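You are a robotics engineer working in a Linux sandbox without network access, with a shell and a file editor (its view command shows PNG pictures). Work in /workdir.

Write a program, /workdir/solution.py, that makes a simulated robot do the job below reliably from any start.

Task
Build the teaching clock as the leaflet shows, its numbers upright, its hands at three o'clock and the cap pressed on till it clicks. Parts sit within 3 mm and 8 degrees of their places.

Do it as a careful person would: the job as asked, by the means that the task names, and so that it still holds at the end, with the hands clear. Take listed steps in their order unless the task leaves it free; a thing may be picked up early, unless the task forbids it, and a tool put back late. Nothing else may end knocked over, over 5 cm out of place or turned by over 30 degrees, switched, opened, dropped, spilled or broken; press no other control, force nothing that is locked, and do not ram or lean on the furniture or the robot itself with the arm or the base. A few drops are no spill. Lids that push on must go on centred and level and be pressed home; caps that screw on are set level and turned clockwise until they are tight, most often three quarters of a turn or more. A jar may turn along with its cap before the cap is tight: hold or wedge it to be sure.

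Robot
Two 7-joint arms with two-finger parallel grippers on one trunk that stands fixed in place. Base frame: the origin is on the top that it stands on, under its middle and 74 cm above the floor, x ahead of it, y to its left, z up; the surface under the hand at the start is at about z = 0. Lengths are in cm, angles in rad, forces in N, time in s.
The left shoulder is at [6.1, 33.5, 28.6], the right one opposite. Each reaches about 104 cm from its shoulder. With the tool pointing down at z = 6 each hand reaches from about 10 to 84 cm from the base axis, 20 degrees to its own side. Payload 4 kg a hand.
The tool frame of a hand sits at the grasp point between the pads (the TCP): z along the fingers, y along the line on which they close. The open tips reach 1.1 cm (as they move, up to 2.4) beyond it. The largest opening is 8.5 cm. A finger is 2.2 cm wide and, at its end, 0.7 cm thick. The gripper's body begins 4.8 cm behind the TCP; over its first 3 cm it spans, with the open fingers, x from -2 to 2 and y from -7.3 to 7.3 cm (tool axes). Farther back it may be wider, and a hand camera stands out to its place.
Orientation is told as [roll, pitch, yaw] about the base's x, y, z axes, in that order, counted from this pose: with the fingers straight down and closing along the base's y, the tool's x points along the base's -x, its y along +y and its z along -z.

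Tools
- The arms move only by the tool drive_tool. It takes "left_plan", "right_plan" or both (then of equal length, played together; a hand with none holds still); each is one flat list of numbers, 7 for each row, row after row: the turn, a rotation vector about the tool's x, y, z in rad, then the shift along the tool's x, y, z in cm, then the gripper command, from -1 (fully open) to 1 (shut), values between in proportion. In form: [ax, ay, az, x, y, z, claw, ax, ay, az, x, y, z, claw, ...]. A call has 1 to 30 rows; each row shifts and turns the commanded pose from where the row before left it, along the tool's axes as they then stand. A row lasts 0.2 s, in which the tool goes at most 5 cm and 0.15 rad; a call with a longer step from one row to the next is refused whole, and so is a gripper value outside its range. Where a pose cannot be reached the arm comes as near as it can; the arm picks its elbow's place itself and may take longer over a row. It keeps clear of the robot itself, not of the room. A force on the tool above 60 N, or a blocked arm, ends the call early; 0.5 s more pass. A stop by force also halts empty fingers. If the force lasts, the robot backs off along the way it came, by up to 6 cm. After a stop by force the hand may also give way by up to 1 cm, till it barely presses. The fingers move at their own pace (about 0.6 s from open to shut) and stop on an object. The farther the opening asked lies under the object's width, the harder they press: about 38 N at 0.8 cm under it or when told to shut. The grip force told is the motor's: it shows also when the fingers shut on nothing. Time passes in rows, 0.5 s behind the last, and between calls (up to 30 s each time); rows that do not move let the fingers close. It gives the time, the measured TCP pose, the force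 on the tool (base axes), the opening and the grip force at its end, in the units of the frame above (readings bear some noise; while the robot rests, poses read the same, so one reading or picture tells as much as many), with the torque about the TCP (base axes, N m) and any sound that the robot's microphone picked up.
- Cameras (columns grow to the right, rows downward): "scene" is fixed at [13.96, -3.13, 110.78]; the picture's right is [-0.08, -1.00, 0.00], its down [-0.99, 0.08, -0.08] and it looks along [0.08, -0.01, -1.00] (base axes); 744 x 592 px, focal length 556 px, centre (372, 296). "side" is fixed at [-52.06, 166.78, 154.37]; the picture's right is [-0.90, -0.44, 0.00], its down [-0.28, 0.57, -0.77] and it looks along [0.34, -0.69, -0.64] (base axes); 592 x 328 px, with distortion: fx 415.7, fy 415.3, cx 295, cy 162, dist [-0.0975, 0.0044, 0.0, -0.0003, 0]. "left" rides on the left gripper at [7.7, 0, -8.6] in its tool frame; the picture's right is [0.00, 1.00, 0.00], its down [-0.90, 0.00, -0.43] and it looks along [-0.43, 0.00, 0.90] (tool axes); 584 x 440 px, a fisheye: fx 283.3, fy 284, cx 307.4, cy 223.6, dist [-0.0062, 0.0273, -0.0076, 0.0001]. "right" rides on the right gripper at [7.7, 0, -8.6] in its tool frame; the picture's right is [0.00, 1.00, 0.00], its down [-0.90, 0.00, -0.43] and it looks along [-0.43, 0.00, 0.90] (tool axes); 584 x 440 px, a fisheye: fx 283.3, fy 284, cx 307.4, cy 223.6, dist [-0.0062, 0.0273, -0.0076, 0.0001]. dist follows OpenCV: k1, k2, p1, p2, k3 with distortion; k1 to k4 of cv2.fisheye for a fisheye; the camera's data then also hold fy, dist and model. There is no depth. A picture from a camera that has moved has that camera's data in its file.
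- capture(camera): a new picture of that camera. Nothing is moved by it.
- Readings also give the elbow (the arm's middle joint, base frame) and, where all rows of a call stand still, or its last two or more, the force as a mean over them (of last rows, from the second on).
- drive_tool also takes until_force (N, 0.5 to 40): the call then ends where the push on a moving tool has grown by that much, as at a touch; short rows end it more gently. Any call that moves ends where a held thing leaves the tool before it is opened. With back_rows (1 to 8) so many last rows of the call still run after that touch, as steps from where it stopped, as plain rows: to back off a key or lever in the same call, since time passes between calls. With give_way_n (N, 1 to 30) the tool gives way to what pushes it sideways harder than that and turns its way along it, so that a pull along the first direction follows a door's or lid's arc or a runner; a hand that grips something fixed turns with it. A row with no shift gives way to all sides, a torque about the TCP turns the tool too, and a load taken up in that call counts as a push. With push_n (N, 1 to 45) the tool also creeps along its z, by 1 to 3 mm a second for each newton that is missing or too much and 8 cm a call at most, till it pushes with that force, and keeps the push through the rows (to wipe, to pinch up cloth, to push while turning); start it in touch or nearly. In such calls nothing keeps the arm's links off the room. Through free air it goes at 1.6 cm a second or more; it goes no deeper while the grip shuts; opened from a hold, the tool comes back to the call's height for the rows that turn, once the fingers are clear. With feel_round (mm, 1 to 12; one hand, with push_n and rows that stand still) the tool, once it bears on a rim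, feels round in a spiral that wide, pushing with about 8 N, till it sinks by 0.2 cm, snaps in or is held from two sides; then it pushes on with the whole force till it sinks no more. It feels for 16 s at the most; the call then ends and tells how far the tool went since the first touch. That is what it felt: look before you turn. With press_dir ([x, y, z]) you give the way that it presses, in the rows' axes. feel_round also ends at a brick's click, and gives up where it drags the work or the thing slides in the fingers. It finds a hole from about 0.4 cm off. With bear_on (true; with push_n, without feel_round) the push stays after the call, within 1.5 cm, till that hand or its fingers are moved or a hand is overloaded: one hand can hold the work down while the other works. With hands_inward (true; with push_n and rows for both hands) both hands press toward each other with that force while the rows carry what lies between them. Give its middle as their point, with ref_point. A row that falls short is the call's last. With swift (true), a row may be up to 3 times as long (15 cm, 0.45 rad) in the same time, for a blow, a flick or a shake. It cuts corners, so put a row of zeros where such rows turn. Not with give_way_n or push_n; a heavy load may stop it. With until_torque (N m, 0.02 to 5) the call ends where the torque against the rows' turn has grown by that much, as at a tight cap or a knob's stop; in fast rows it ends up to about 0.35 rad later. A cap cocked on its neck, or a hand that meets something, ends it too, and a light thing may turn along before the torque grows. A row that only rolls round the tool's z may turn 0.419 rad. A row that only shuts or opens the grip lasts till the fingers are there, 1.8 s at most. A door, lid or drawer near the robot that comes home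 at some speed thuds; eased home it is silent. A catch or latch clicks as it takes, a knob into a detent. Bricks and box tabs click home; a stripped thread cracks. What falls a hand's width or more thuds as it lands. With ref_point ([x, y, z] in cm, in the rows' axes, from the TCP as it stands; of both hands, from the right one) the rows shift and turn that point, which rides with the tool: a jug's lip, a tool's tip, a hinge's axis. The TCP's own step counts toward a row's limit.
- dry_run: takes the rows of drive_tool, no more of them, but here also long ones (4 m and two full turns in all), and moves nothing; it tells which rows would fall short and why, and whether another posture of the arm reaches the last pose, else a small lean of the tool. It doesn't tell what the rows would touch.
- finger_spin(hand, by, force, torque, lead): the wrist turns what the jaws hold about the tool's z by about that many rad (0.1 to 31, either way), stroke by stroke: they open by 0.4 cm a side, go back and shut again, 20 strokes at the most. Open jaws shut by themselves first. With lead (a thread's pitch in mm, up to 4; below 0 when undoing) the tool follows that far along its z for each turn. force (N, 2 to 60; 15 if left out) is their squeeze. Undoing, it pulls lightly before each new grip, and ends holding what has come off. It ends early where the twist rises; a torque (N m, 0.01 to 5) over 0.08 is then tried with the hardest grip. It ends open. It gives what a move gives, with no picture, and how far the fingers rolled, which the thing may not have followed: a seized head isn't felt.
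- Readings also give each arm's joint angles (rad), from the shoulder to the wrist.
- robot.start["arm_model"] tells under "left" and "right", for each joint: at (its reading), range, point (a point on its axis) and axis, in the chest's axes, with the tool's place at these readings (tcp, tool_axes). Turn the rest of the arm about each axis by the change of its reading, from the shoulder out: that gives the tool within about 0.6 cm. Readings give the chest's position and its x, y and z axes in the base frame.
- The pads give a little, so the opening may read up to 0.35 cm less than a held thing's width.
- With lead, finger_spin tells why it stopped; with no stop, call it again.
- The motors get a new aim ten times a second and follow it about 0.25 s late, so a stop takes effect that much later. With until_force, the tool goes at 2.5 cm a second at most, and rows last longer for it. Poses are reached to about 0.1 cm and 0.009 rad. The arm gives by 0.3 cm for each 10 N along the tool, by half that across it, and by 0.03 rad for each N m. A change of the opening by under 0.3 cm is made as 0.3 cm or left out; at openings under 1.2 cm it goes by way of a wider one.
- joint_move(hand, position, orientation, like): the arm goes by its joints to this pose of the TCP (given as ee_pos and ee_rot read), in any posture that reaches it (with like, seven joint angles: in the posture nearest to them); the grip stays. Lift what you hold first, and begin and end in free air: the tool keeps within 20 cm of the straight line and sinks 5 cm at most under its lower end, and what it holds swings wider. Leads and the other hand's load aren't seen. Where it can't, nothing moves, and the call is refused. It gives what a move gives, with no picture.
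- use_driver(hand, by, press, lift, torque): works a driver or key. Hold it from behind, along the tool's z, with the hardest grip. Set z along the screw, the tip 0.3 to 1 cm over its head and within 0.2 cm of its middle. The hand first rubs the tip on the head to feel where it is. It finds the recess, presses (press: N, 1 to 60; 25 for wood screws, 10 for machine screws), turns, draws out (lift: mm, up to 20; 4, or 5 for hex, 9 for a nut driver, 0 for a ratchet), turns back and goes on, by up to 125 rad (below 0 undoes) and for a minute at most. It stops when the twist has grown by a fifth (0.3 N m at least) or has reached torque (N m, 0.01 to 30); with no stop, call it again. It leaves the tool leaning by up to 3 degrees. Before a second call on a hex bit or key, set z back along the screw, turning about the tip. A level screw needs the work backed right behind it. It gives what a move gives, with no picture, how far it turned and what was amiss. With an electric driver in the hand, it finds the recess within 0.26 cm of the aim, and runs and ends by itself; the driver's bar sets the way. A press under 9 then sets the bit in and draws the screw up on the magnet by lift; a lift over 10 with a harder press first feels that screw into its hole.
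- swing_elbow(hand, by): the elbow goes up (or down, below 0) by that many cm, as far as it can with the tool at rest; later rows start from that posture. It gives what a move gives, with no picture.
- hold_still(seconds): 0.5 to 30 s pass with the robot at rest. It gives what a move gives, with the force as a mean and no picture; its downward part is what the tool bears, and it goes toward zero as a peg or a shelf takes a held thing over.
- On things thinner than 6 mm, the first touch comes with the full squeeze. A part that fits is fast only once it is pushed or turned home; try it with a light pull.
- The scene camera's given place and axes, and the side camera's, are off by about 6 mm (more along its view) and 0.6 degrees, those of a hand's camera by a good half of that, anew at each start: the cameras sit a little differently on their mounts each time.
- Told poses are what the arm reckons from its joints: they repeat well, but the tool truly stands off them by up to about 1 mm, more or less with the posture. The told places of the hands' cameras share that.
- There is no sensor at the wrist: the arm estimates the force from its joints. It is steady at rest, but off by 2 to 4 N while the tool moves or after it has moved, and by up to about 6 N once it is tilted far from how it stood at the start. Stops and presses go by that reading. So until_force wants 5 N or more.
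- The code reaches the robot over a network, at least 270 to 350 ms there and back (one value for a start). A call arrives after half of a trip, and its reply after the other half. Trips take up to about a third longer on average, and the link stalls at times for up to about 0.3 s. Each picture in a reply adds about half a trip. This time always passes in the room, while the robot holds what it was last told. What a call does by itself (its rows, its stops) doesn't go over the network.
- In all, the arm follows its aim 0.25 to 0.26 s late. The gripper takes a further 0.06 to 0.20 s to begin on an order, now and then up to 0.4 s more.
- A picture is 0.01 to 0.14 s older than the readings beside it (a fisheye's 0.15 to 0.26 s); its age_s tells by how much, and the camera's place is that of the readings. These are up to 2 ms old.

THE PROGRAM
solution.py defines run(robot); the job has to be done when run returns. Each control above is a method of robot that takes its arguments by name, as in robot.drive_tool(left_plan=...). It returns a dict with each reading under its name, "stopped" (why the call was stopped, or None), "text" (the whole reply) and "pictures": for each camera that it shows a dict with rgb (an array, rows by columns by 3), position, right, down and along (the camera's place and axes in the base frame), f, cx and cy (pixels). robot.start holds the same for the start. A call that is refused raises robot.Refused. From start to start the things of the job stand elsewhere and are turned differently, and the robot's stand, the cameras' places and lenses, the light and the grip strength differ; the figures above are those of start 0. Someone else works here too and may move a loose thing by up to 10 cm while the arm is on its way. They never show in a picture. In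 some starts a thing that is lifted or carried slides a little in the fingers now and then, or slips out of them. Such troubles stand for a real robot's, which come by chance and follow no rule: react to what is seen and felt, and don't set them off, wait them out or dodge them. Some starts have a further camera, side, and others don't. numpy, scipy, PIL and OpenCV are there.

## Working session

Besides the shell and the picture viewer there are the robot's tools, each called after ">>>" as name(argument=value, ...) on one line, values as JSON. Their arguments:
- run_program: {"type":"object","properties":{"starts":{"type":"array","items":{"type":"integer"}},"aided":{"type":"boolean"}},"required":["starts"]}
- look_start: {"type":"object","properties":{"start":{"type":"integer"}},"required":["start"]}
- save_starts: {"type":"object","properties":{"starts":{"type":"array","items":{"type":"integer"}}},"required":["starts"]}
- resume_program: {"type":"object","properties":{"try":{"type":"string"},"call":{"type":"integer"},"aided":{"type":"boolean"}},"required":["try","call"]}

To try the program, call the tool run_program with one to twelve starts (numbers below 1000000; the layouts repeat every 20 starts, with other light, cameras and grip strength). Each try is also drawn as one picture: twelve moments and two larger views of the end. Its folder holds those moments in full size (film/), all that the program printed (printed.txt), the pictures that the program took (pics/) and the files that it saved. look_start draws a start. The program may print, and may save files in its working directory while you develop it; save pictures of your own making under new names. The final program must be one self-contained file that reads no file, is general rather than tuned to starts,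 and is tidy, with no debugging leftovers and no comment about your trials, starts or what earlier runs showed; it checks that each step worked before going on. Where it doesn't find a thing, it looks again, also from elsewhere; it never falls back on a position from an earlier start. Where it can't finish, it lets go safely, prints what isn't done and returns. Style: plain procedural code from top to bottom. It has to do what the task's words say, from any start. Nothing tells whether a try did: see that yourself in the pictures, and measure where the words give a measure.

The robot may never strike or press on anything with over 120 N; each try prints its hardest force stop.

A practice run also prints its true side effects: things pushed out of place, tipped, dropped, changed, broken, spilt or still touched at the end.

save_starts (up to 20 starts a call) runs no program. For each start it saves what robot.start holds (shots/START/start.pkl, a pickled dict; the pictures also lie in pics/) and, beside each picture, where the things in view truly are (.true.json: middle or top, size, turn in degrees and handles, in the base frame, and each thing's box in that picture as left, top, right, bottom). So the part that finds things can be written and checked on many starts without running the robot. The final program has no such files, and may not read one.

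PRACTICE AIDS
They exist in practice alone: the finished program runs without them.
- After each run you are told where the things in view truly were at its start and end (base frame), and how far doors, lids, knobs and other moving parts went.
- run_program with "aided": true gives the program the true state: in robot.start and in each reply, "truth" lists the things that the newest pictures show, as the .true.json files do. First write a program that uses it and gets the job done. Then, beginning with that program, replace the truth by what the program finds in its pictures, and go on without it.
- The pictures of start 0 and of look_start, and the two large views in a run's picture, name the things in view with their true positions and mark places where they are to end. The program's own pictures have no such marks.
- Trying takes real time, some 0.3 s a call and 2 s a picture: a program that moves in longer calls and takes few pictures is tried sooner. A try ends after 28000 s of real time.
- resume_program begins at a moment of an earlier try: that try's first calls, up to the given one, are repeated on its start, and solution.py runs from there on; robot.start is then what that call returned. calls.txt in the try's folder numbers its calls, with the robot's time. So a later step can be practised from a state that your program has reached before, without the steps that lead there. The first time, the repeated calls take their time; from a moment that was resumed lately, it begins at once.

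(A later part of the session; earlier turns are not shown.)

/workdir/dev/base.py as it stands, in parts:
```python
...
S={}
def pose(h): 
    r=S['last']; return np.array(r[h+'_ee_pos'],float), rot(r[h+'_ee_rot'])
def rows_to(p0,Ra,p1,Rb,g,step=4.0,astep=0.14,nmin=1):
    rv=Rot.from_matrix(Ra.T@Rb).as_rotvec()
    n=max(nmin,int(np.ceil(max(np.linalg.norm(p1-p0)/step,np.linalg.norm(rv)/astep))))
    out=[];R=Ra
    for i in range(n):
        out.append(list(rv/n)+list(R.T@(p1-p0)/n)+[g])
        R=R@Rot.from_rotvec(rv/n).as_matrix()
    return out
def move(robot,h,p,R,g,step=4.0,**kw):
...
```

View /tmp/a.png

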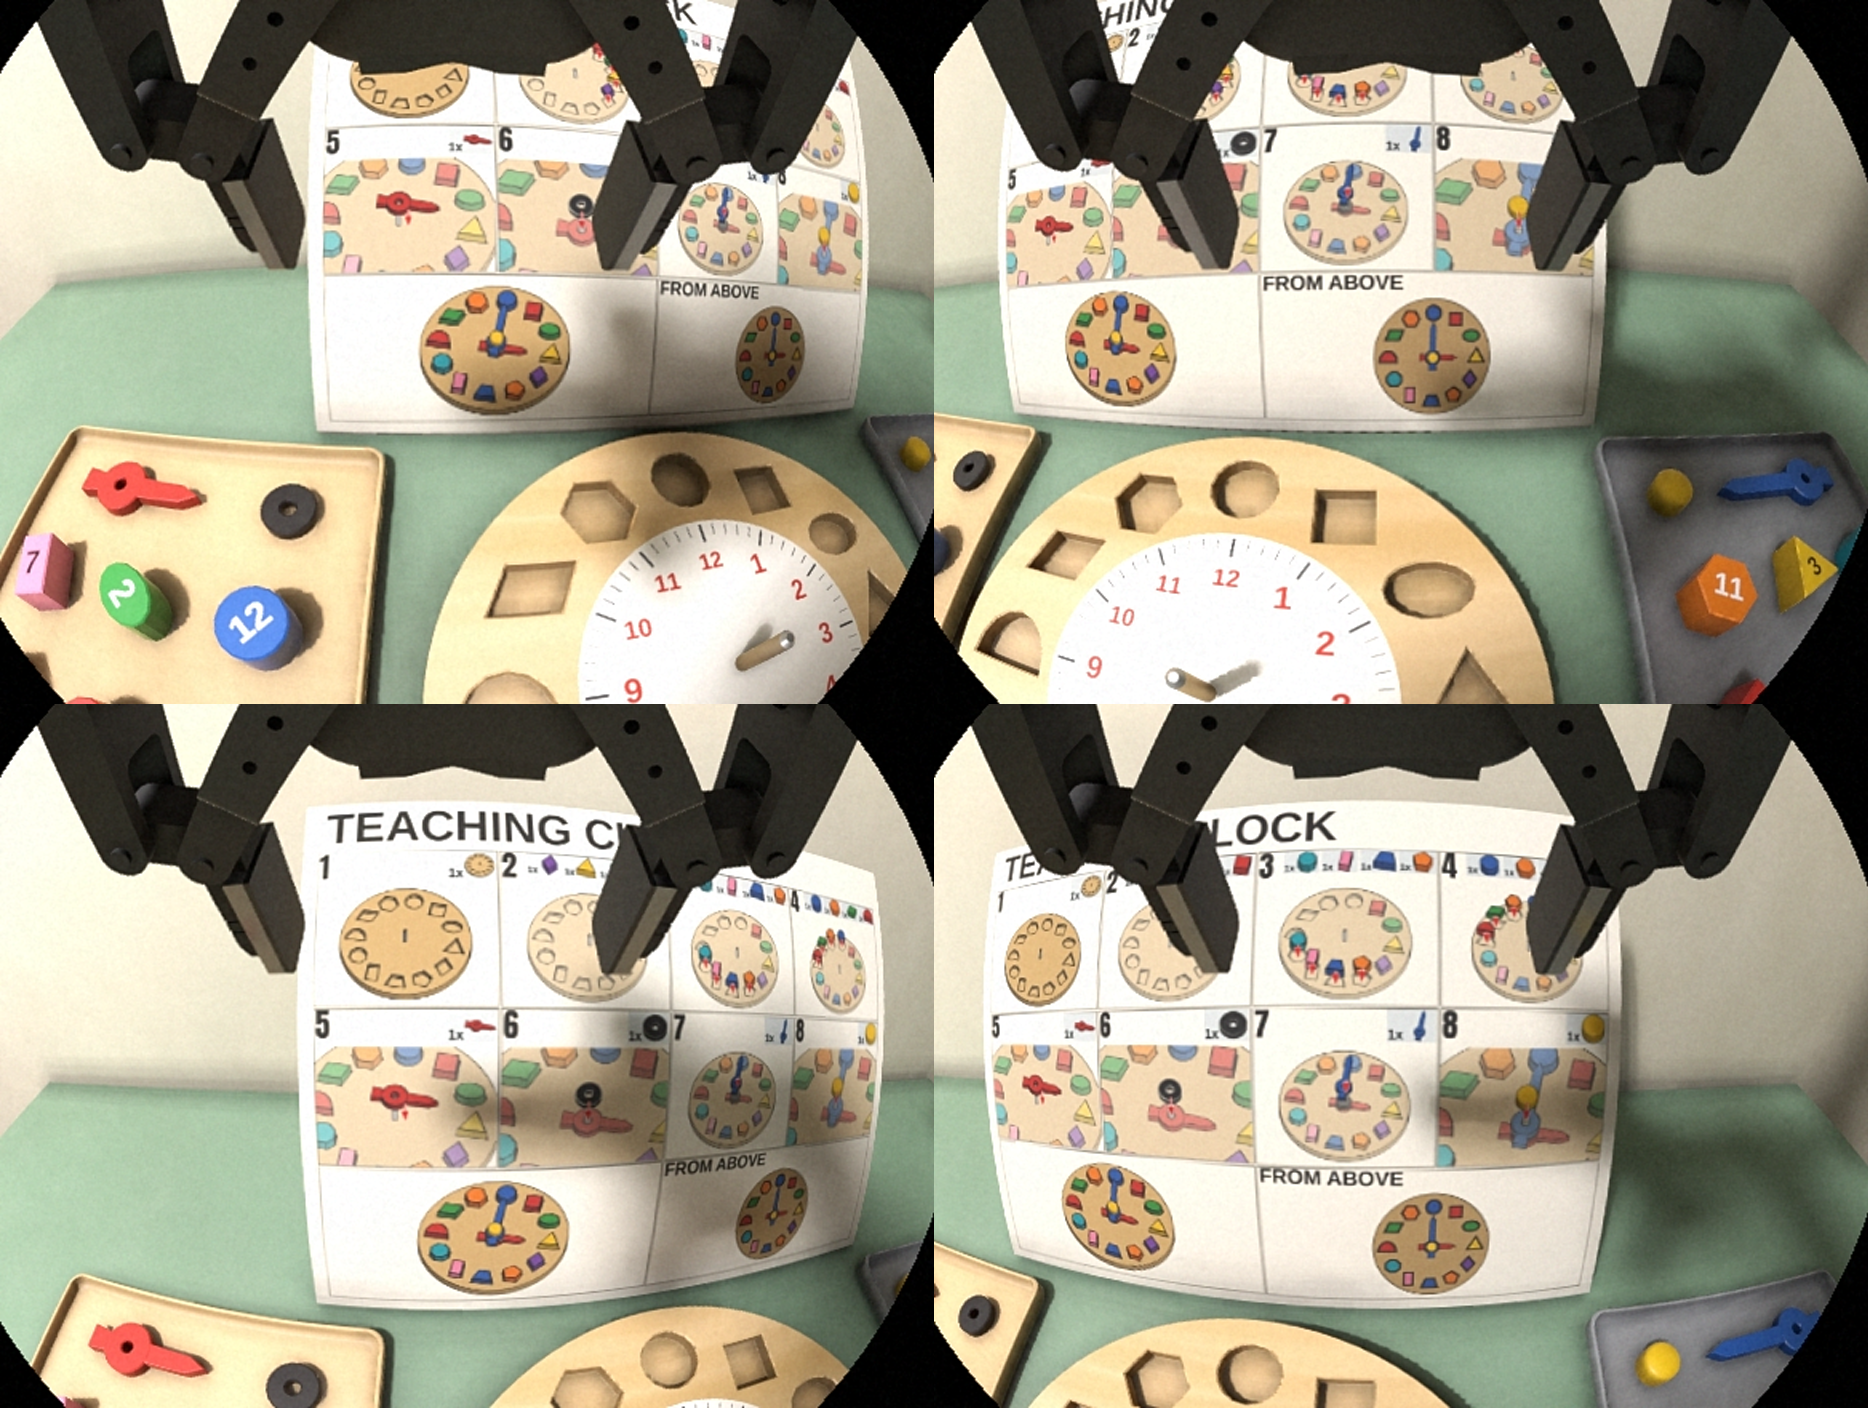

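View /tmp/b.png

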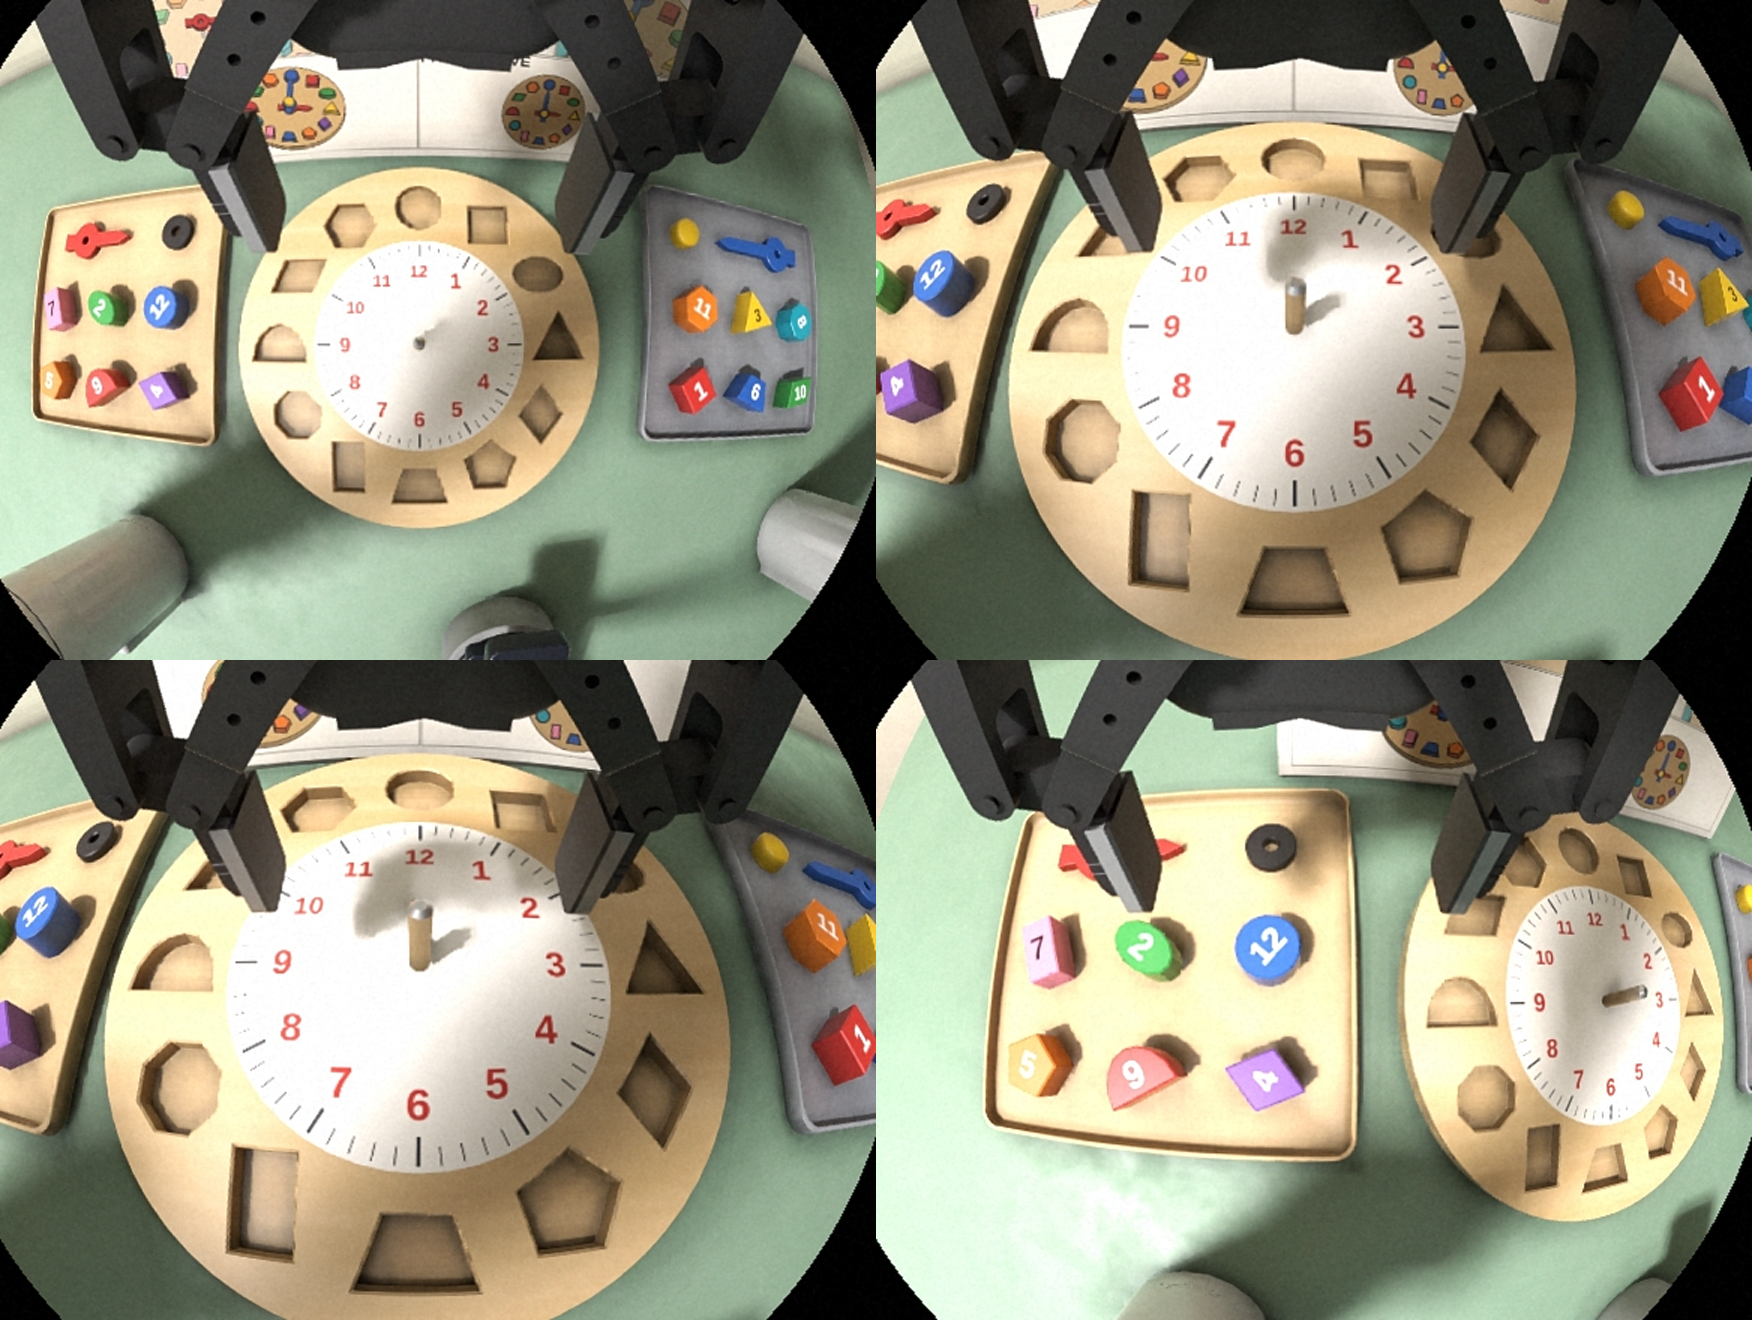

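View /tmp/c.png

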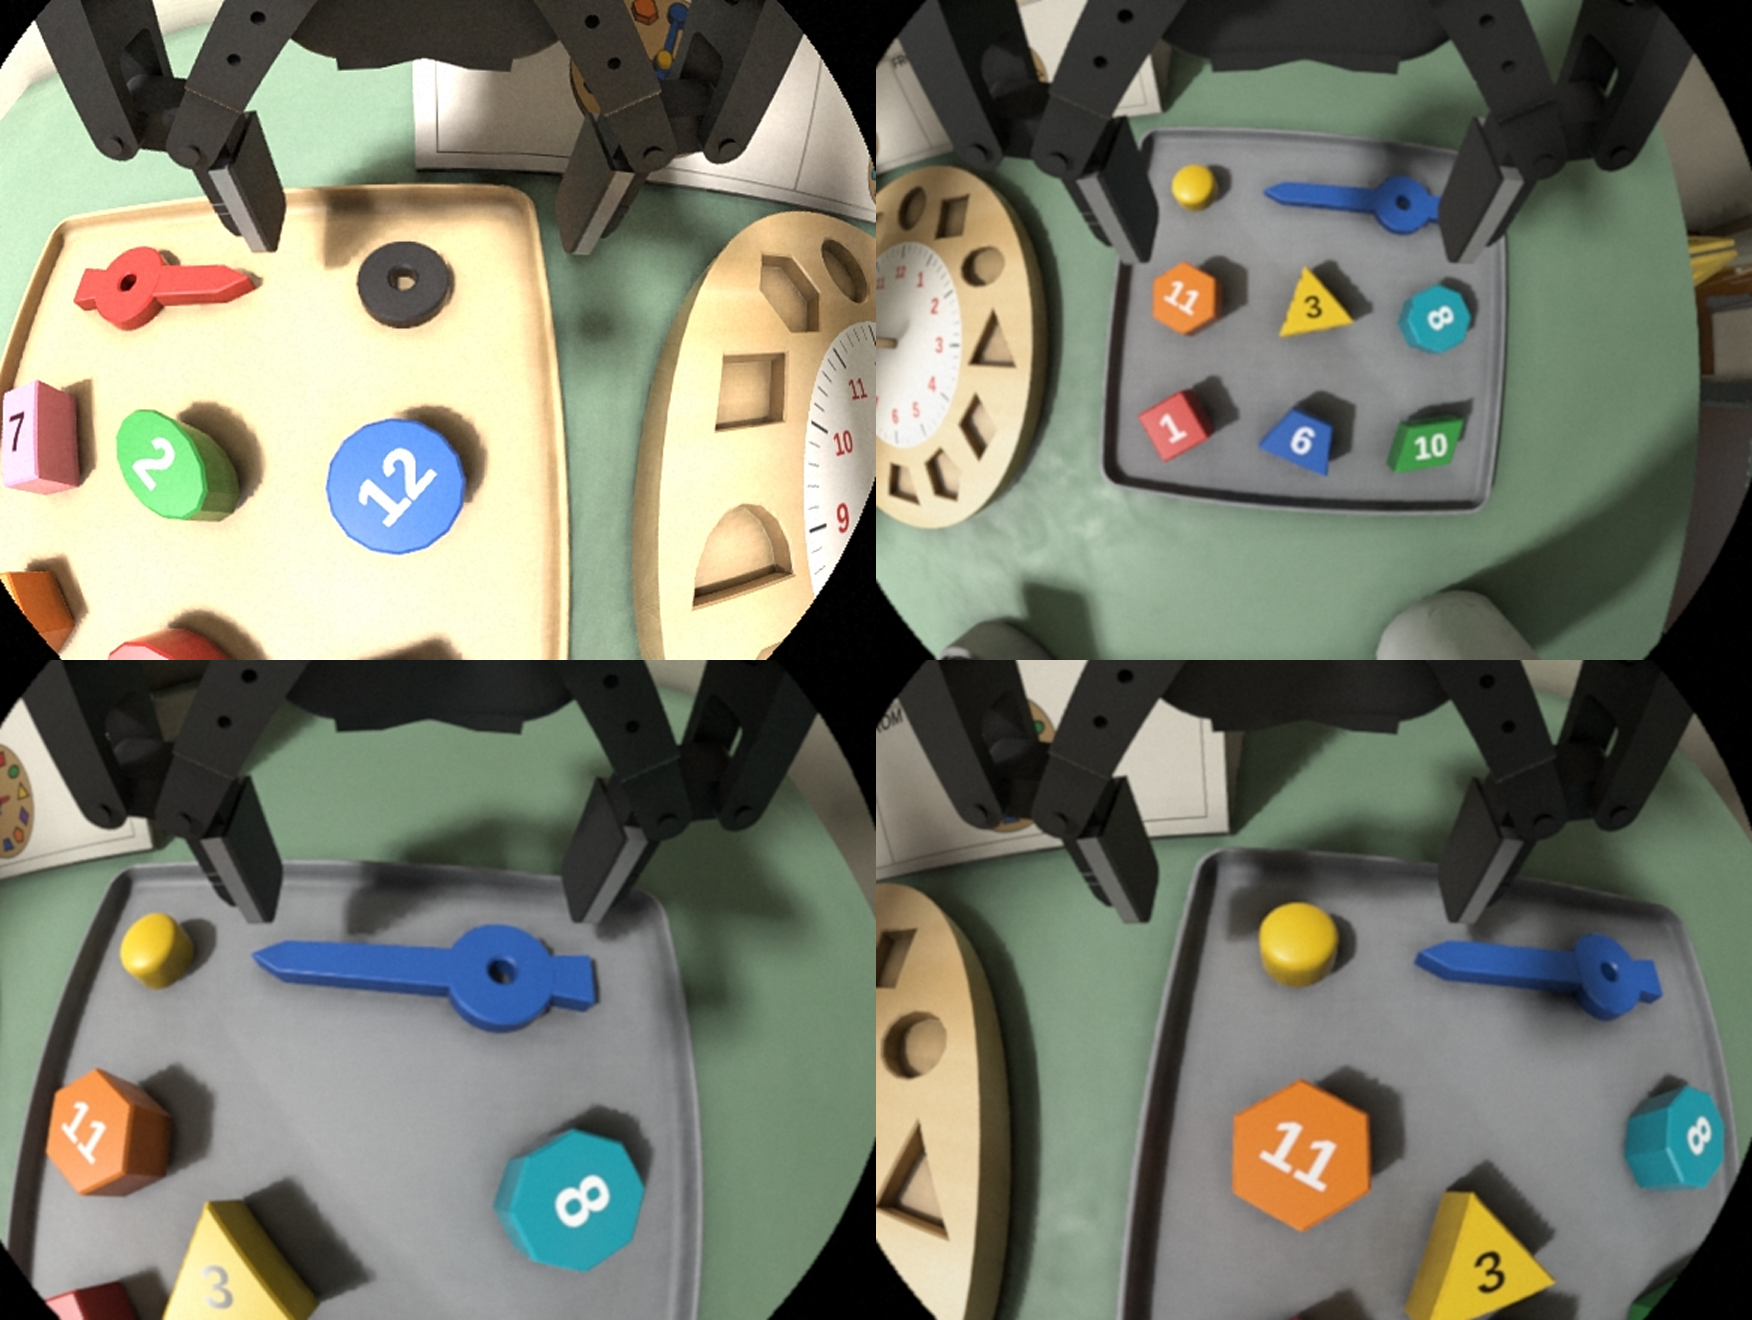

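View /tmp/a.png

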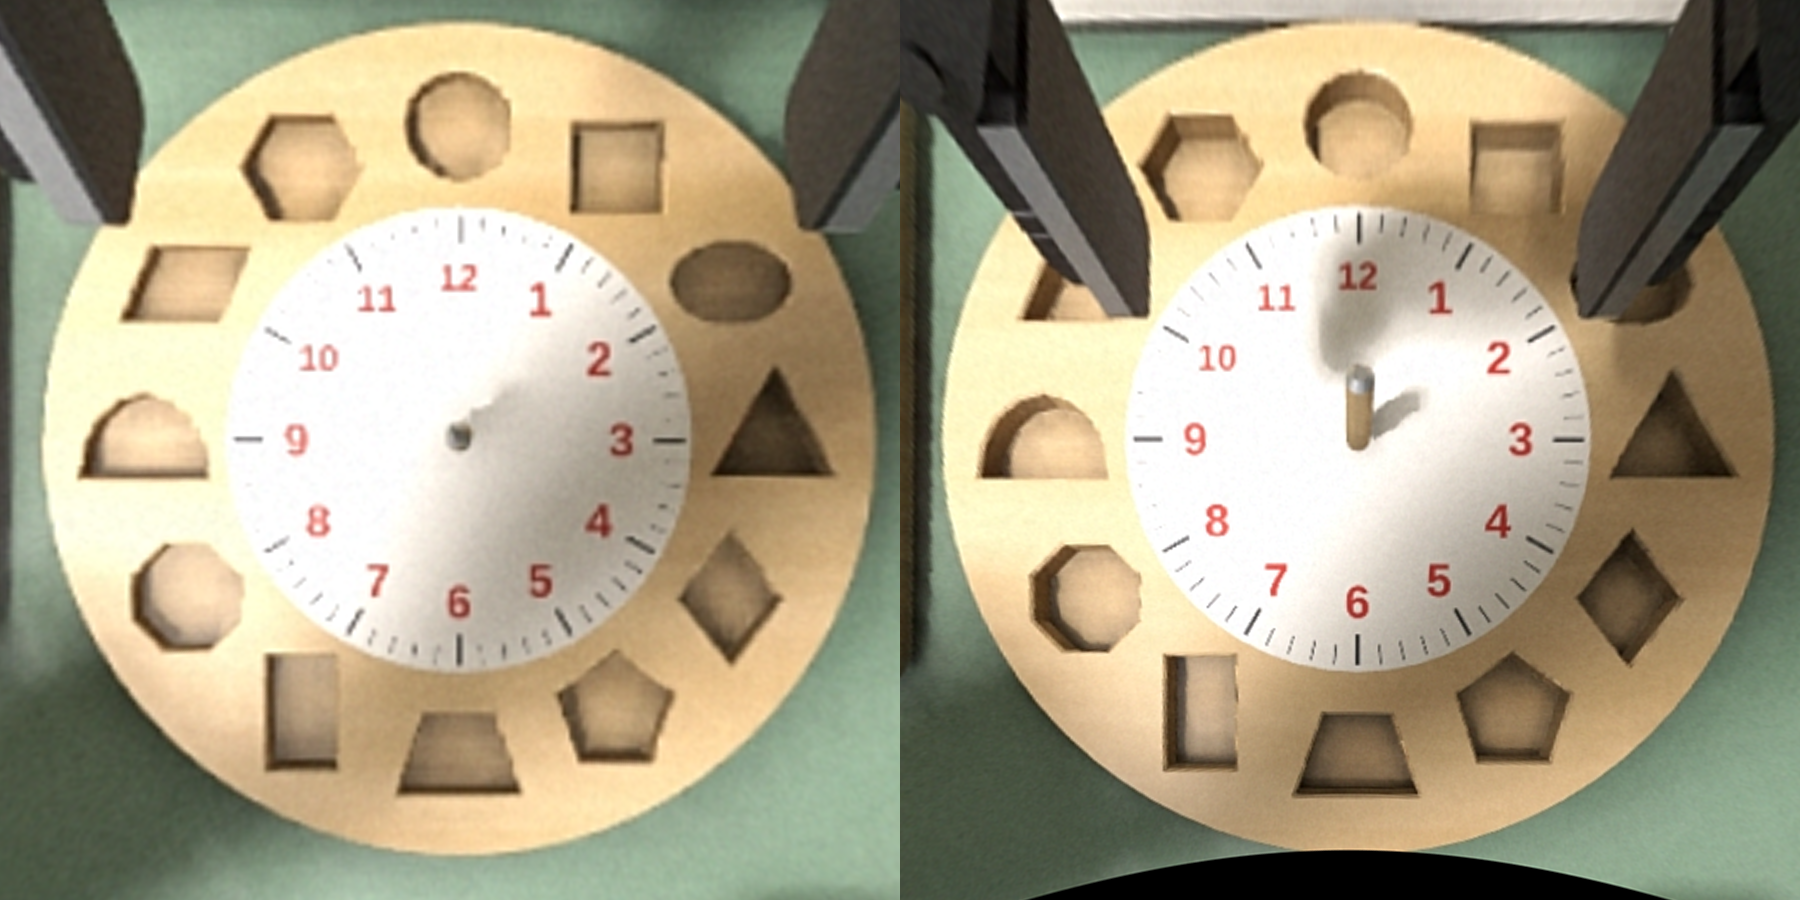

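```bash
cd /workdir; cat > dev/kin.py <<'E'
import numpy as np
from scipy.spatial.transform import Rotation as Rot
R0=np.diag([-1.,1.,-1.])
def rv(v): return Rot.from_rotvec(v).as_matrix()
def arm_zero(start,h):
    m=start['arm_model'][h]; C=np.array(start['chest axes']).T; c=np.array(start['chest position'])
    P=np.array(m['point']+[m['tcp']])@C.T+c; A=np.array(m['axis'])@C.T; T=C@np.array(m['tool_axes']).T
    for j in range(7):
        R=rv(-A[j]/np.linalg.norm(A[j])*m['at'][j]); P[j+1:]=(P[j+1:]-P[j])@R.T+P[j]; A[j+1:]=A[j+1:]@R.T; T=R@T
    return dict(P=P,A=A,T=T,lim=np.array(m['range']))
def fk(a,q):
    R=np.eye(3); p=a['P'][0]; out=[p]
    for j in range(7):
        R=R@rv(a['A'][j]/np.linalg.norm(a['A'][j])*q[j]); p=p+R@(a['P'][j+1]-a['P'][j]); out.append(p)
    return np.array(out),R@a['T']
if __name__=='__main__':
    import pickle
    np.set_printoptions(precision=3,suppress=True)
    s=pickle.load(open('/workdir/shots/5/start.pkl','rb'))
    for h in ('left','right'):
        a=arm_zero(s,h); print(a['P'],a['A'],a['T'])
    a=arm_zero(s,'left')
    print(fk(a,[-1.388, 0.136, -1.422, 1.93, 0.145, 1.194, 3.053]))
E
python3 dev/kin.py
```

```text
[[  5.997  33.002  15.75 ]
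 [  5.998  33.537  28.58 ]
 [  5.997  34.175  49.617]
 [  5.995  33.541  70.662]
 [  6.004  32.902  91.502]
 [  6.005  32.884 102.096]
 [  6.001  32.865 118.846]
 [  6.008  32.862 133.046]] [[ 0.     0.    -1.   ]
 [-0.     1.     0.   ]
 [ 0.     0.     1.   ]
 [-0.     1.    -0.   ]
 [ 0.     0.     1.   ]
 [-0.001  1.    -0.   ]
 [ 0.    -0.     1.   ]] [[-1.     0.001  0.   ]
 [-0.001 -1.    -0.   ]
 [ 0.    -0.     1.   ]]
[[  6.023 -32.998  15.75 ]
 [  6.023 -33.542  28.58 ]
 [  6.019 -34.176  49.616]
 [  6.021 -33.537  70.66 ]
 [  6.019 -32.896  91.503]
 [  6.024 -32.882 102.099]
 [  6.023 -32.869 118.839]
 [  6.019 -32.868 133.049]] [[ 0.  0.  1.]
 [-0.  1.  0.]
 [ 0.  0. -1.]
 [-0.  1.  0.]
 [ 0.  0. -1.]
 [-0.  1.  0.]
 [ 0.  0. -1.]] [[-1.  0. -0.]
 [-0. -1. -0.]
 [-0. -0.  1.]]
(array([[ 5.997, 33.002, 15.75 ],
       [ 5.471, 33.101, 28.58 ],
       [ 5.362, 36.021, 49.423],
       [ 5.854, 38.201, 70.358],
       [25.146, 35.908, 62.787],
       [34.962, 35.047, 58.898],
       [34.981, 35.031, 42.148],
       [34.997, 35.037, 27.948]]), array([[-1.   , -0.003,  0.001],
       [-0.003,  1.   ,  0.   ],
       [-0.001,  0.   , -1.   ]]))
```

```bash
cd /workdir; cat > dev/kin2.py <<'E'
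def rv(v): return Rot.from_rotvec(v).as_matrix()
def arm_zero(start,h):
    m=start['arm_model'][h]; C=np.array(start['chest axes']).T; c=np.array(start['chest position'])
    P=np.array(m['point']+[m['tcp']])@C.T+c; A=np.array(m['axis'])@C.T; T=C@np.array(m['tool_axes']).T
    for j in range(7):
        R=rv(-A[j]/np.linalg.norm(A[j])*m['at'][j]); P[j+1:]=(P[j+1:]-P[j])@R.T+P[j]; A[j+1:]=A[j+1:]@R.T; T=R@T
    return dict(P=P,A=A,T=T,lim=np.array(m['range']))
def zyz(M,s):
    return np.stack([np.arctan2(s*M[:,1,2],s*M[:,0,2]),s*np.arccos(np.clip(M[:,2,2],-1,1)),np.arctan2(s*M[:,2,1],-s*M[:,2,0])],1)
def ik(a,p,R,sw):
    P=a['P']; Sh=np.array([P[0,0],P[0,1],P[1,2]]); l1,l2,l3=P[3,2]-P[1,2],P[5,2]-P[3,2],P[7,2]-P[5,2]
    d=p-l3*R[:,2]-Sh; n=np.linalg.norm(d); d=d/n
    if not abs(l1-l2)<n<l1+l2: return np.zeros((0,8))
    up=np.array([0,0,1.])-d*d[2]; up/=np.linalg.norm(up); side=np.cross(up,d)
    c=(l1*l1+n*n-l2*l2)/(2*l1*n)
    u=c*d+np.sqrt(1-c*c)*(np.cos(sw)[:,None]*up+np.sin(sw)[:,None]*side)
    f=(n*d-l1*u)/l2; y=np.cross(u,f); y/=np.linalg.norm(y,axis=1)[:,None]
    M3=np.stack([np.cross(y,u),y,u],2); M4=np.stack([np.cross(y,f),y,f],2)
    W=M4.transpose(0,2,1)@R@a['T'].T
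    sg=np.where(np.abs(a['A'][:,2])>.5,np.sign(a['A'][:,2]),1)
    q4=np.arccos((u*f).sum(1))[:,None]
    return np.vstack([np.hstack([np.hstack([zyz(M3,s),q4,zyz(W,t)])*sg,sw[:,None]]) for s in (1,-1) for t in (1,-1)])
def margin(a,q): return np.minimum(q[:,:7]-a['lim'][:,0],a['lim'][:,1]-q[:,:7])
def tool(yaw,pitch): return rv([0,0,yaw])@rv([0,pitch,0])@R0
E
cat > /tmp/a.py <<'E'
exec(open('/workdir/dev/base.py').read()); exec(open('/workdir/dev/kin2.py').read())
np.set_printoptions(precision=2,suppress=True,linewidth=150)
s=pickle.load(open('/workdir/shots/5/start.pkl','rb'))
a=arm_zero(s,'left')
print(ik(a,np.array([35,35,28.]),tool(0,0),np.radians([0,5,10.])))
for p in ([21,30,4],[28,37,4],[27,7,6]):
  for yaw in (-1.2,-.6,0,.6,1.2):
    q=ik(a,np.array(p,float),tool(yaw,.5),np.radians(np.arange(-50,51,5.)))
    if len(q)==0: print(p,yaw,'none'); continue
    m=margin(a,q); ok=(m[:,[0,1,2,4,5,6]].min(1)>.3)&(m[:,3]>.05)
    print(p,yaw,'q4 %.2f'%q[0,3],[np.degrees(q[i*21:(i+1)*21][ok[i*21:(i+1)*21],7]).round().astype(int).tolist() for i in range(2)])
E
python3 /tmp/a.py
```

```text
[[ 3.07  0.    3.14  1.95 -0.    1.19 -3.07  0.  ]
 [-1.65  0.06 -1.64  1.95  0.06  1.19  3.12  0.09]
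 [-1.6   0.12 -1.65  1.95  0.13  1.2   3.04  0.17]
 [ 3.07  0.    3.14  1.95  3.14 -1.19  0.07  0.  ]
 [-1.65  0.06 -1.64  1.95 -3.08 -1.19 -0.02  0.09]
 [-1.6   0.12 -1.65  1.95 -3.01 -1.2  -0.11  0.17]
 [-0.07 -0.   -0.    1.95 -0.    1.19 -3.07  0.  ]
 [ 1.49 -0.06  1.5   1.95  0.06  1.19  3.12  0.09]
 [ 1.55 -0.12  1.49  1.95  0.13  1.2   3.04  0.17]
 [-0.07 -0.   -0.    1.95  3.14 -1.19  0.07  0.  ]
 [ 1.49 -0.06  1.5   1.95 -3.08 -1.19 -0.02  0.09]
 [ 1.55 -0.12  1.49  1.95 -3.01 -1.2  -0.11  0.17]]
[21, 30, 4] -1.2 q4 2.46 [[-50, -45, -40, -35, -30, -25, -20, -15, 20, 25, 30, 35, 40, 45, 50], [-50, -45, -40, -35, -30, 0, 5, 10, 15, 20, 25, 30, 35, 40, 45, 50]]
[21, 30, 4] -0.6 q4 2.36 [[-50, -45, -40, -35, -30, -25, -20, -15, 20, 25, 30, 35, 40, 45, 50], [-50, -45, -40, -35, -30, -25, 10, 15, 20, 25, 30, 35, 40, 45, 50]]
[21, 30, 4] 0 q4 2.35 [[-50, -45, -40, -35, -30, -25, -20, 15, 20, 25, 30, 35, 40, 45, 50], [-50, -45, -40, -35, -30, -25, -20, -15, 25, 30, 35, 40, 45, 50]]
[21, 30, 4] 0.6 q4 2.42 [[-50, -45, -40, -35, -30, -25, -20, 15, 20, 25, 30, 35, 40, 45, 50], [-50, -45, -40, -35, -30, -25, -20, -15, -10, -5, 30, 35, 40, 45, 50]]
[21, 30, 4] 1.2 q4 2.57 [[], []]
[28, 37, 4] -1.2 q4 2.38 [[-50, -45, -40, -35, -30, -25, -20, -15, -10, 45, 50], [-50, -45, -40, -35, -10, -5, 0, 5, 10, 15, 20, 25, 30, 35, 40, 45, 50]]
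[28, 37, 4] -0.6 q4 2.20 [[-50, -45, -40, -35, -30, -25, -20, -15, -10, 35, 40, 45, 50], [-50, -45, -40, -35, 5, 10, 15, 20, 25, 30, 35, 40, 45, 50]]
[28, 37, 4] 0 q4 2.12 [[-50, -45, -40, -35, -30, -25, -20, 25, 30, 35, 40, 45, 50], [-50, -45, -40, -35, -30, -25, 20, 25, 30, 35, 40, 45, 50]]
[28, 37, 4] 0.6 q4 2.14 [[-50, -45, -40, -35, -30, -25, 15, 20, 25, 30, 35, 40, 45, 50], [-50, -45, -40, -35, -30, -25, -20, -15, 30, 35, 40, 45, 50]]
[28, 37, 4] 1.2 q4 2.26 [[-50, -45, -40, -35, 10, 15, 20, 25, 30, 35, 40, 45, 50], [-50, -45, -40, -35, -30, -25, -20, -15, -10, -5, 0, 35, 40, 45, 50]]
[27, 7, 6] -1.2 q4 1.74 [[-50, -45, -40, -35, -30, -25, -20, -15, 40, 45, 50], [-50, -45, -40, -35, 20, 25, 30, 35, 40, 45, 50]]
[27, 7, 6] -0.6 q4 1.74 [[-50, -45, -40, -35, 20, 25, 30, 35, 40, 45, 50], [-50, -45, -40, -35, -30, -25, -20, 35, 40, 45, 50]]
[27, 7, 6] 0 q4 1.87 [[5, 10, 15, 20, 25, 30, 35, 40, 45, 50], [-50, -45, -40, -35, -30, -25, -20, -15, -10, -5, 40, 45, 50]]
[27, 7, 6] 0.6 q4 2.09 [[-5, 0, 5, 10, 15, 20, 25, 30, 35, 40, 45, 50], [-50, -45, -40, -35, -30, -25, -20, -15, -10, -5, 0, 5, 10, 45, 50]]
[27, 7, 6] 1.2 q4 2.37 [[0, 5, 10, 15, 20, 25, 30, 35, 40, 45, 50], [-50, -45, -40, -35, -30, -25, -20, -15, -10, -5, 0, 5, 10, 15, 20, 25, 35, 40]]
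```

```bash
cd /workdir; cat dev/base.py dev/kin2.py > solution.py; cat >> solution.py <<'E'
def rpy(R): return [float(v) for v in Rot.from_matrix(R@R0).as_euler('xyz')]
def jm(robot,h,p,R,sw,fam=0):
    q=ik(S[h],np.array(p,float),R,np.radians([sw]))[fam]
    try:
        r=robot.joint_move(hand=h,position=[float(v) for v in p],orientation=rpy(R),like=[float(v) for v in q[:7]])
        S['last']=r
        print('JM',p,np.round(q[:7],2),'->',r[h+'_joint angles'],r[h+'_ee_pos'],r[h+'_ee_rot'],r['time_s'],r['stopped'])
    except robot.Refused as e: print('JM refused',p,np.round(q,2),e)
def mv(robot,h,p,R):
    r=move(robot,h,p,R,-1); print('   q',r[h+'_joint angles'],r['text'].split('time_s')[0], r['text'].split('chest axes')[1][50:])
def dry(robot,h,p,R):
    p0,Ra=pose(h); rows=rows_to(p0,Ra,np.array(p,float),R,-1,100,3)
    t=time.time()
    r=robot.dry_run(**{h+'_plan':[float(x) for row in rows for x in row]})
    print('DRY',p,{k:v for k,v in r.items() if k!='truth'})
def run(robot):
    S['last']=robot.start
    for h in ('left','right'): S[h]=arm_zero(robot.start,h)
    dry(robot,'left',[21,30,8],tool(0,0))
    dry(robot,'left',[21,30,8],tool(0,.5))
    dry(robot,'left',[15,26,4],tool(-.6,.6))
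    dry(robot,'left',[30,20,8],tool(0,.5))
    dry(robot,'right',[15,26,4],tool(.6,.0))
    jm(robot,'left',[30,25,18],tool(0,.4),35)
    mv(robot,'left',[21,30,16],tool(0,.5))
    mv(robot,'left',[21,30,6.5],tool(0,.5))
    mv(robot,'left',[21,30,6.5],tool(0,.5))
    mv(robot,'left',[21,30,12],tool(0,.5))
    mv(robot,'left',[28,42,10],tool(0.3,.5))
    mv(robot,'left',[28,42,10],tool(-0.8,.5))
    mv(robot,'left',[27,7,12],tool(0,.5))
    mv(robot,'left',[17,7,8],tool(0,.5))
    mv(robot,'left',[17,7,14],tool(0,.5))
    jm(robot,'left',[27,12,14],tool(0,.4),45)
    mv(robot,'left',[27,0,10],tool(0,.4))
    mv(robot,'left',[27,0,14],tool(0,.4))
    jm(robot,'left',[27,20,18],tool(0,.4),-35)
    mv(robot,'left',[22,30,12],tool(0,.5))
    jm(robot,'left',[27,30,18],tool(0,.4),35,1)
    mv(robot,'left',[22,30,12],tool(0,.5))
    jm(robot,'left',[30,50,25],tool(0,.3),35)
    jm(robot,'right',[27,-20,18],tool(0,.4),-35)
    mv(robot,'right',[17,-23,8],tool(0,.5))
    mv(robot,'right',[22,-16,12],tool(0,.5))
    mv(robot,'right',[17,7,12],tool(0,.4))
    mv(robot,'right',[15,26,8],tool(0.6,.0))
E
```

```text
(no output)
```

>>> run_program(starts=[5])

```text
start 5: the program ran to its end; ended at 77 s after 28 calls; force stops 0; side effects: none; picture: runs/004_start5/film.png
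truly, at the start (base frame, cm): teaching clock face middle [26.8, 7.0, 2.9], turned -90.0 degrees; oblong number block middle [29.9, 42.1, 1.6], turned -70.0 degrees; oval number block middle [29.8, 35.2, 1.6], turned -125.0 degrees; round number block middle [29.8, 28.3, 1.6], turned -40.0 degrees; pentagon number block middle [23.2, 42.1, 1.6], turned -105.0 degrees; half-round number block middle [23.1, 35.4, 1.6], turned -60.0 degrees; diamond number block middle [22.9, 28.4, 1.6], turned -15.0 degrees; hexagon number block middle [29.5, -17.0, 1.6], turned -120.0 degrees; triangle number block middle [29.5, -23.8, 1.6], turned -80.0 degrees; octagon number block middle [28.3, -30.7, 1.6], turned -155.0 degrees; square number block middle [22.6, -16.4, 1.6], turned -60.0 degrees; trapezium number block middle [22.1, -23.3, 1.6], turned -115.0 degrees; slanted number block middle [21.5, -30.1, 1.6], turned -85.0 degrees; hour hand middle [36.7, 38.3, 0.9], turned 180.0 degrees; spacer ring middle [36.7, 28.4, 0.8], turned -90.0 degrees; minute hand middle [35.6, -26.8, 0.9], turned -5.0 degrees
truly, at the end (base frame, cm): teaching clock face middle [26.8, 7.0, 2.9], turned -90.0 degrees; oblong number block middle [29.9, 42.1, 1.6], turned -70.0 degrees; oval number block middle [29.8, 35.2, 1.6], turned -125.0 degrees; round number block middle [29.8, 28.3, 1.6], turned -40.0 degrees; pentagon number block middle [23.2, 42.1, 1.6], turned -105.0 degrees; half-round number block middle [23.1, 35.4, 1.6], turned -60.0 degrees; diamond number block middle [22.9, 28.4, 1.6], turned -15.0 degrees; hexagon number block middle [29.5, -17.0, 1.6], turned -120.0 degrees; triangle number block middle [29.5, -23.8, 1.6], turned -80.0 degrees; octagon number block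 middle [28.3, -30.7, 1.6], turned -155.0 degrees; square number block middle [22.6, -16.4, 1.6], turned -60.0 degrees; trapezium number block middle [22.1, -23.3, 1.6], turned -115.0 degrees; slanted number block middle [21.5, -30.1, 1.6], turned -85.0 degrees; hour hand middle [36.7, 38.3, 0.9], turned 180.0 degrees; spacer ring middle [36.7, 28.4, 0.8], turned -90.0 degrees; minute hand middle [35.6, -26.8, 0.9], turned -5.0 degrees
5] F [-1.8, 0.7, 0.9] gap 8.53 t 19.7 None []
   q [0.14, 0.86, -0.984, 2.087, 0.363, 0.824, 1.824]  0]]
move left [17  7 14] -> [16.95, 7.0, 13.95] [-0.005, 0.497, 0.002] F [-0.5, -1.0, -1.7] gap 8.53 t 20.9 None []
   q [0.058, 0.742, -1.1, 2.047, 0.248, 0.965, 1.866]  0]]
JM [27, 12, 14] [-0.2   0.79 -1.22  1.97  0.44  1.14  1.91] -> [-0.18, 0.815, -1.19, 1.948, 0.456, 1.138, 1.918] [26.94, 11.97, 14.03] [-0.003, 0.403, 0.002] 23.2 None
move left [27  0 10] -> [27.06, 0.11, 9.93] [0.002, 0.398, 0.0] F [-0.9, 0.5, 0.3] gap 8.53 t 25.6 None []
   q [0.18, 0.955, -1.058, 1.73, 0.504, 1.105, 1.777]  0]]
move left [27  0 14] -> [26.99, -0.05, 13.98] [0.002, 0.398, 0.0] F [1.5, 0.6, -2.1] gap 8.53 t 27.5 None []
   q [0.164, 0.895, -1.107, 1.689, 0.449, 1.19, 1.785]  0]]
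JM [27, 20, 18] [ 1.21  0.58  1.2   2.03 -0.53  1.37 -2.86] -> [1.218, 0.541, 1.211, 2.058, -0.499, 1.363, -2.868] [27.04, 20.03, 17.91] [-0.005, 0.403, -0.002] 41.9 None
move left [22 30 12] -> [21.95, 30.02, 12.08] [0.005, 0.496, 0.004] F [0.3, -0.2, -0.2] gap 8.53 t 43.6 None []
   q [0.902, 0.632, 1.145, 2.292, -0.466, 1.14, -2.52]  0.0, 1.0]]
JM [27, 30, 18] [-0.8   0.56 -1.27  2.1  -2.79 -1.26 -0.69] -> [-0.78, 0.6, -1.246, 2.077, -2.754, -1.265, -0.705] [26.98, 29.99, 17.98] [-0.004, 0.399, 0.0] 52.7 None
move left [22 30 12] -> [22.04, 30.07, 12.0] [0.002, 0.502, 0.002] F [0.1, 1.5, 0.2] gap 8.53 t 54.0 None []
   q [-0.677, 0.73, -1.124, 2.236, -2.672, -1.108, -0.819]  0]]
JM [30, 50, 25] [-1.38  0.51 -1.32  1.84  0.49  1.52  3.04] -> [-1.363, 0.567, -1.333, 1.813, 0.543, 1.532, 3.007] [30.0, 50.01, 24.92] [0.0, 0.295, 0.002] 66.0 None
JM [27, -20, 18] [-0.46  0.58 -1.2   2.03  0.28  1.21  2.23] -> [-0.431, 0.616, -1.183, 2.009, 0.318, 1.211, 2.213] [26.95, -19.98, 17.99] [-0.004, 0.396, -0.002] 68.1 None
move right [ 17 -23   8] -> [16.94, -22.98, 8.03] [0.004, 0.504, 0.002] F [1.1, 0.6, -1.3] gap 8.53 t 70.0 None []
   q [-0.339, 0.775, -1.009, 2.374, 0.469, 0.806, 2.077]  0]]
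move right [ 22 -16  12] -> [22.08, -15.97, 12.0] [0.0, 0.499, 0.002] F [1.4, 0.5, -1.2] gap 8.53 t 71.4 None []
   q [-0.216, 0.773, -1.08, 2.105, 0.351, 1.025, 2.058]  0]]
move right [17  7 12] -> [17.12, 6.88, 11.99] [0.005, 0.4, 0.004] F [0.1, 1.4, -0.1] gap 8.53 t 74.2 None []
   q [0.473, 0.843, -0.953, 1.737, 0.326, 0.988, 1.672]  0]]
move right [15 26  8] -> [15.21, 23.85, 8.39] [0.009, 0.049, 0.529] F [0.9, 0.8, 0.1] gap 8.53 t 76.9 None []
   q [1.012, 1.012, -0.81, 1.257, 0.677, 1.171, 1.833]  0]]
```

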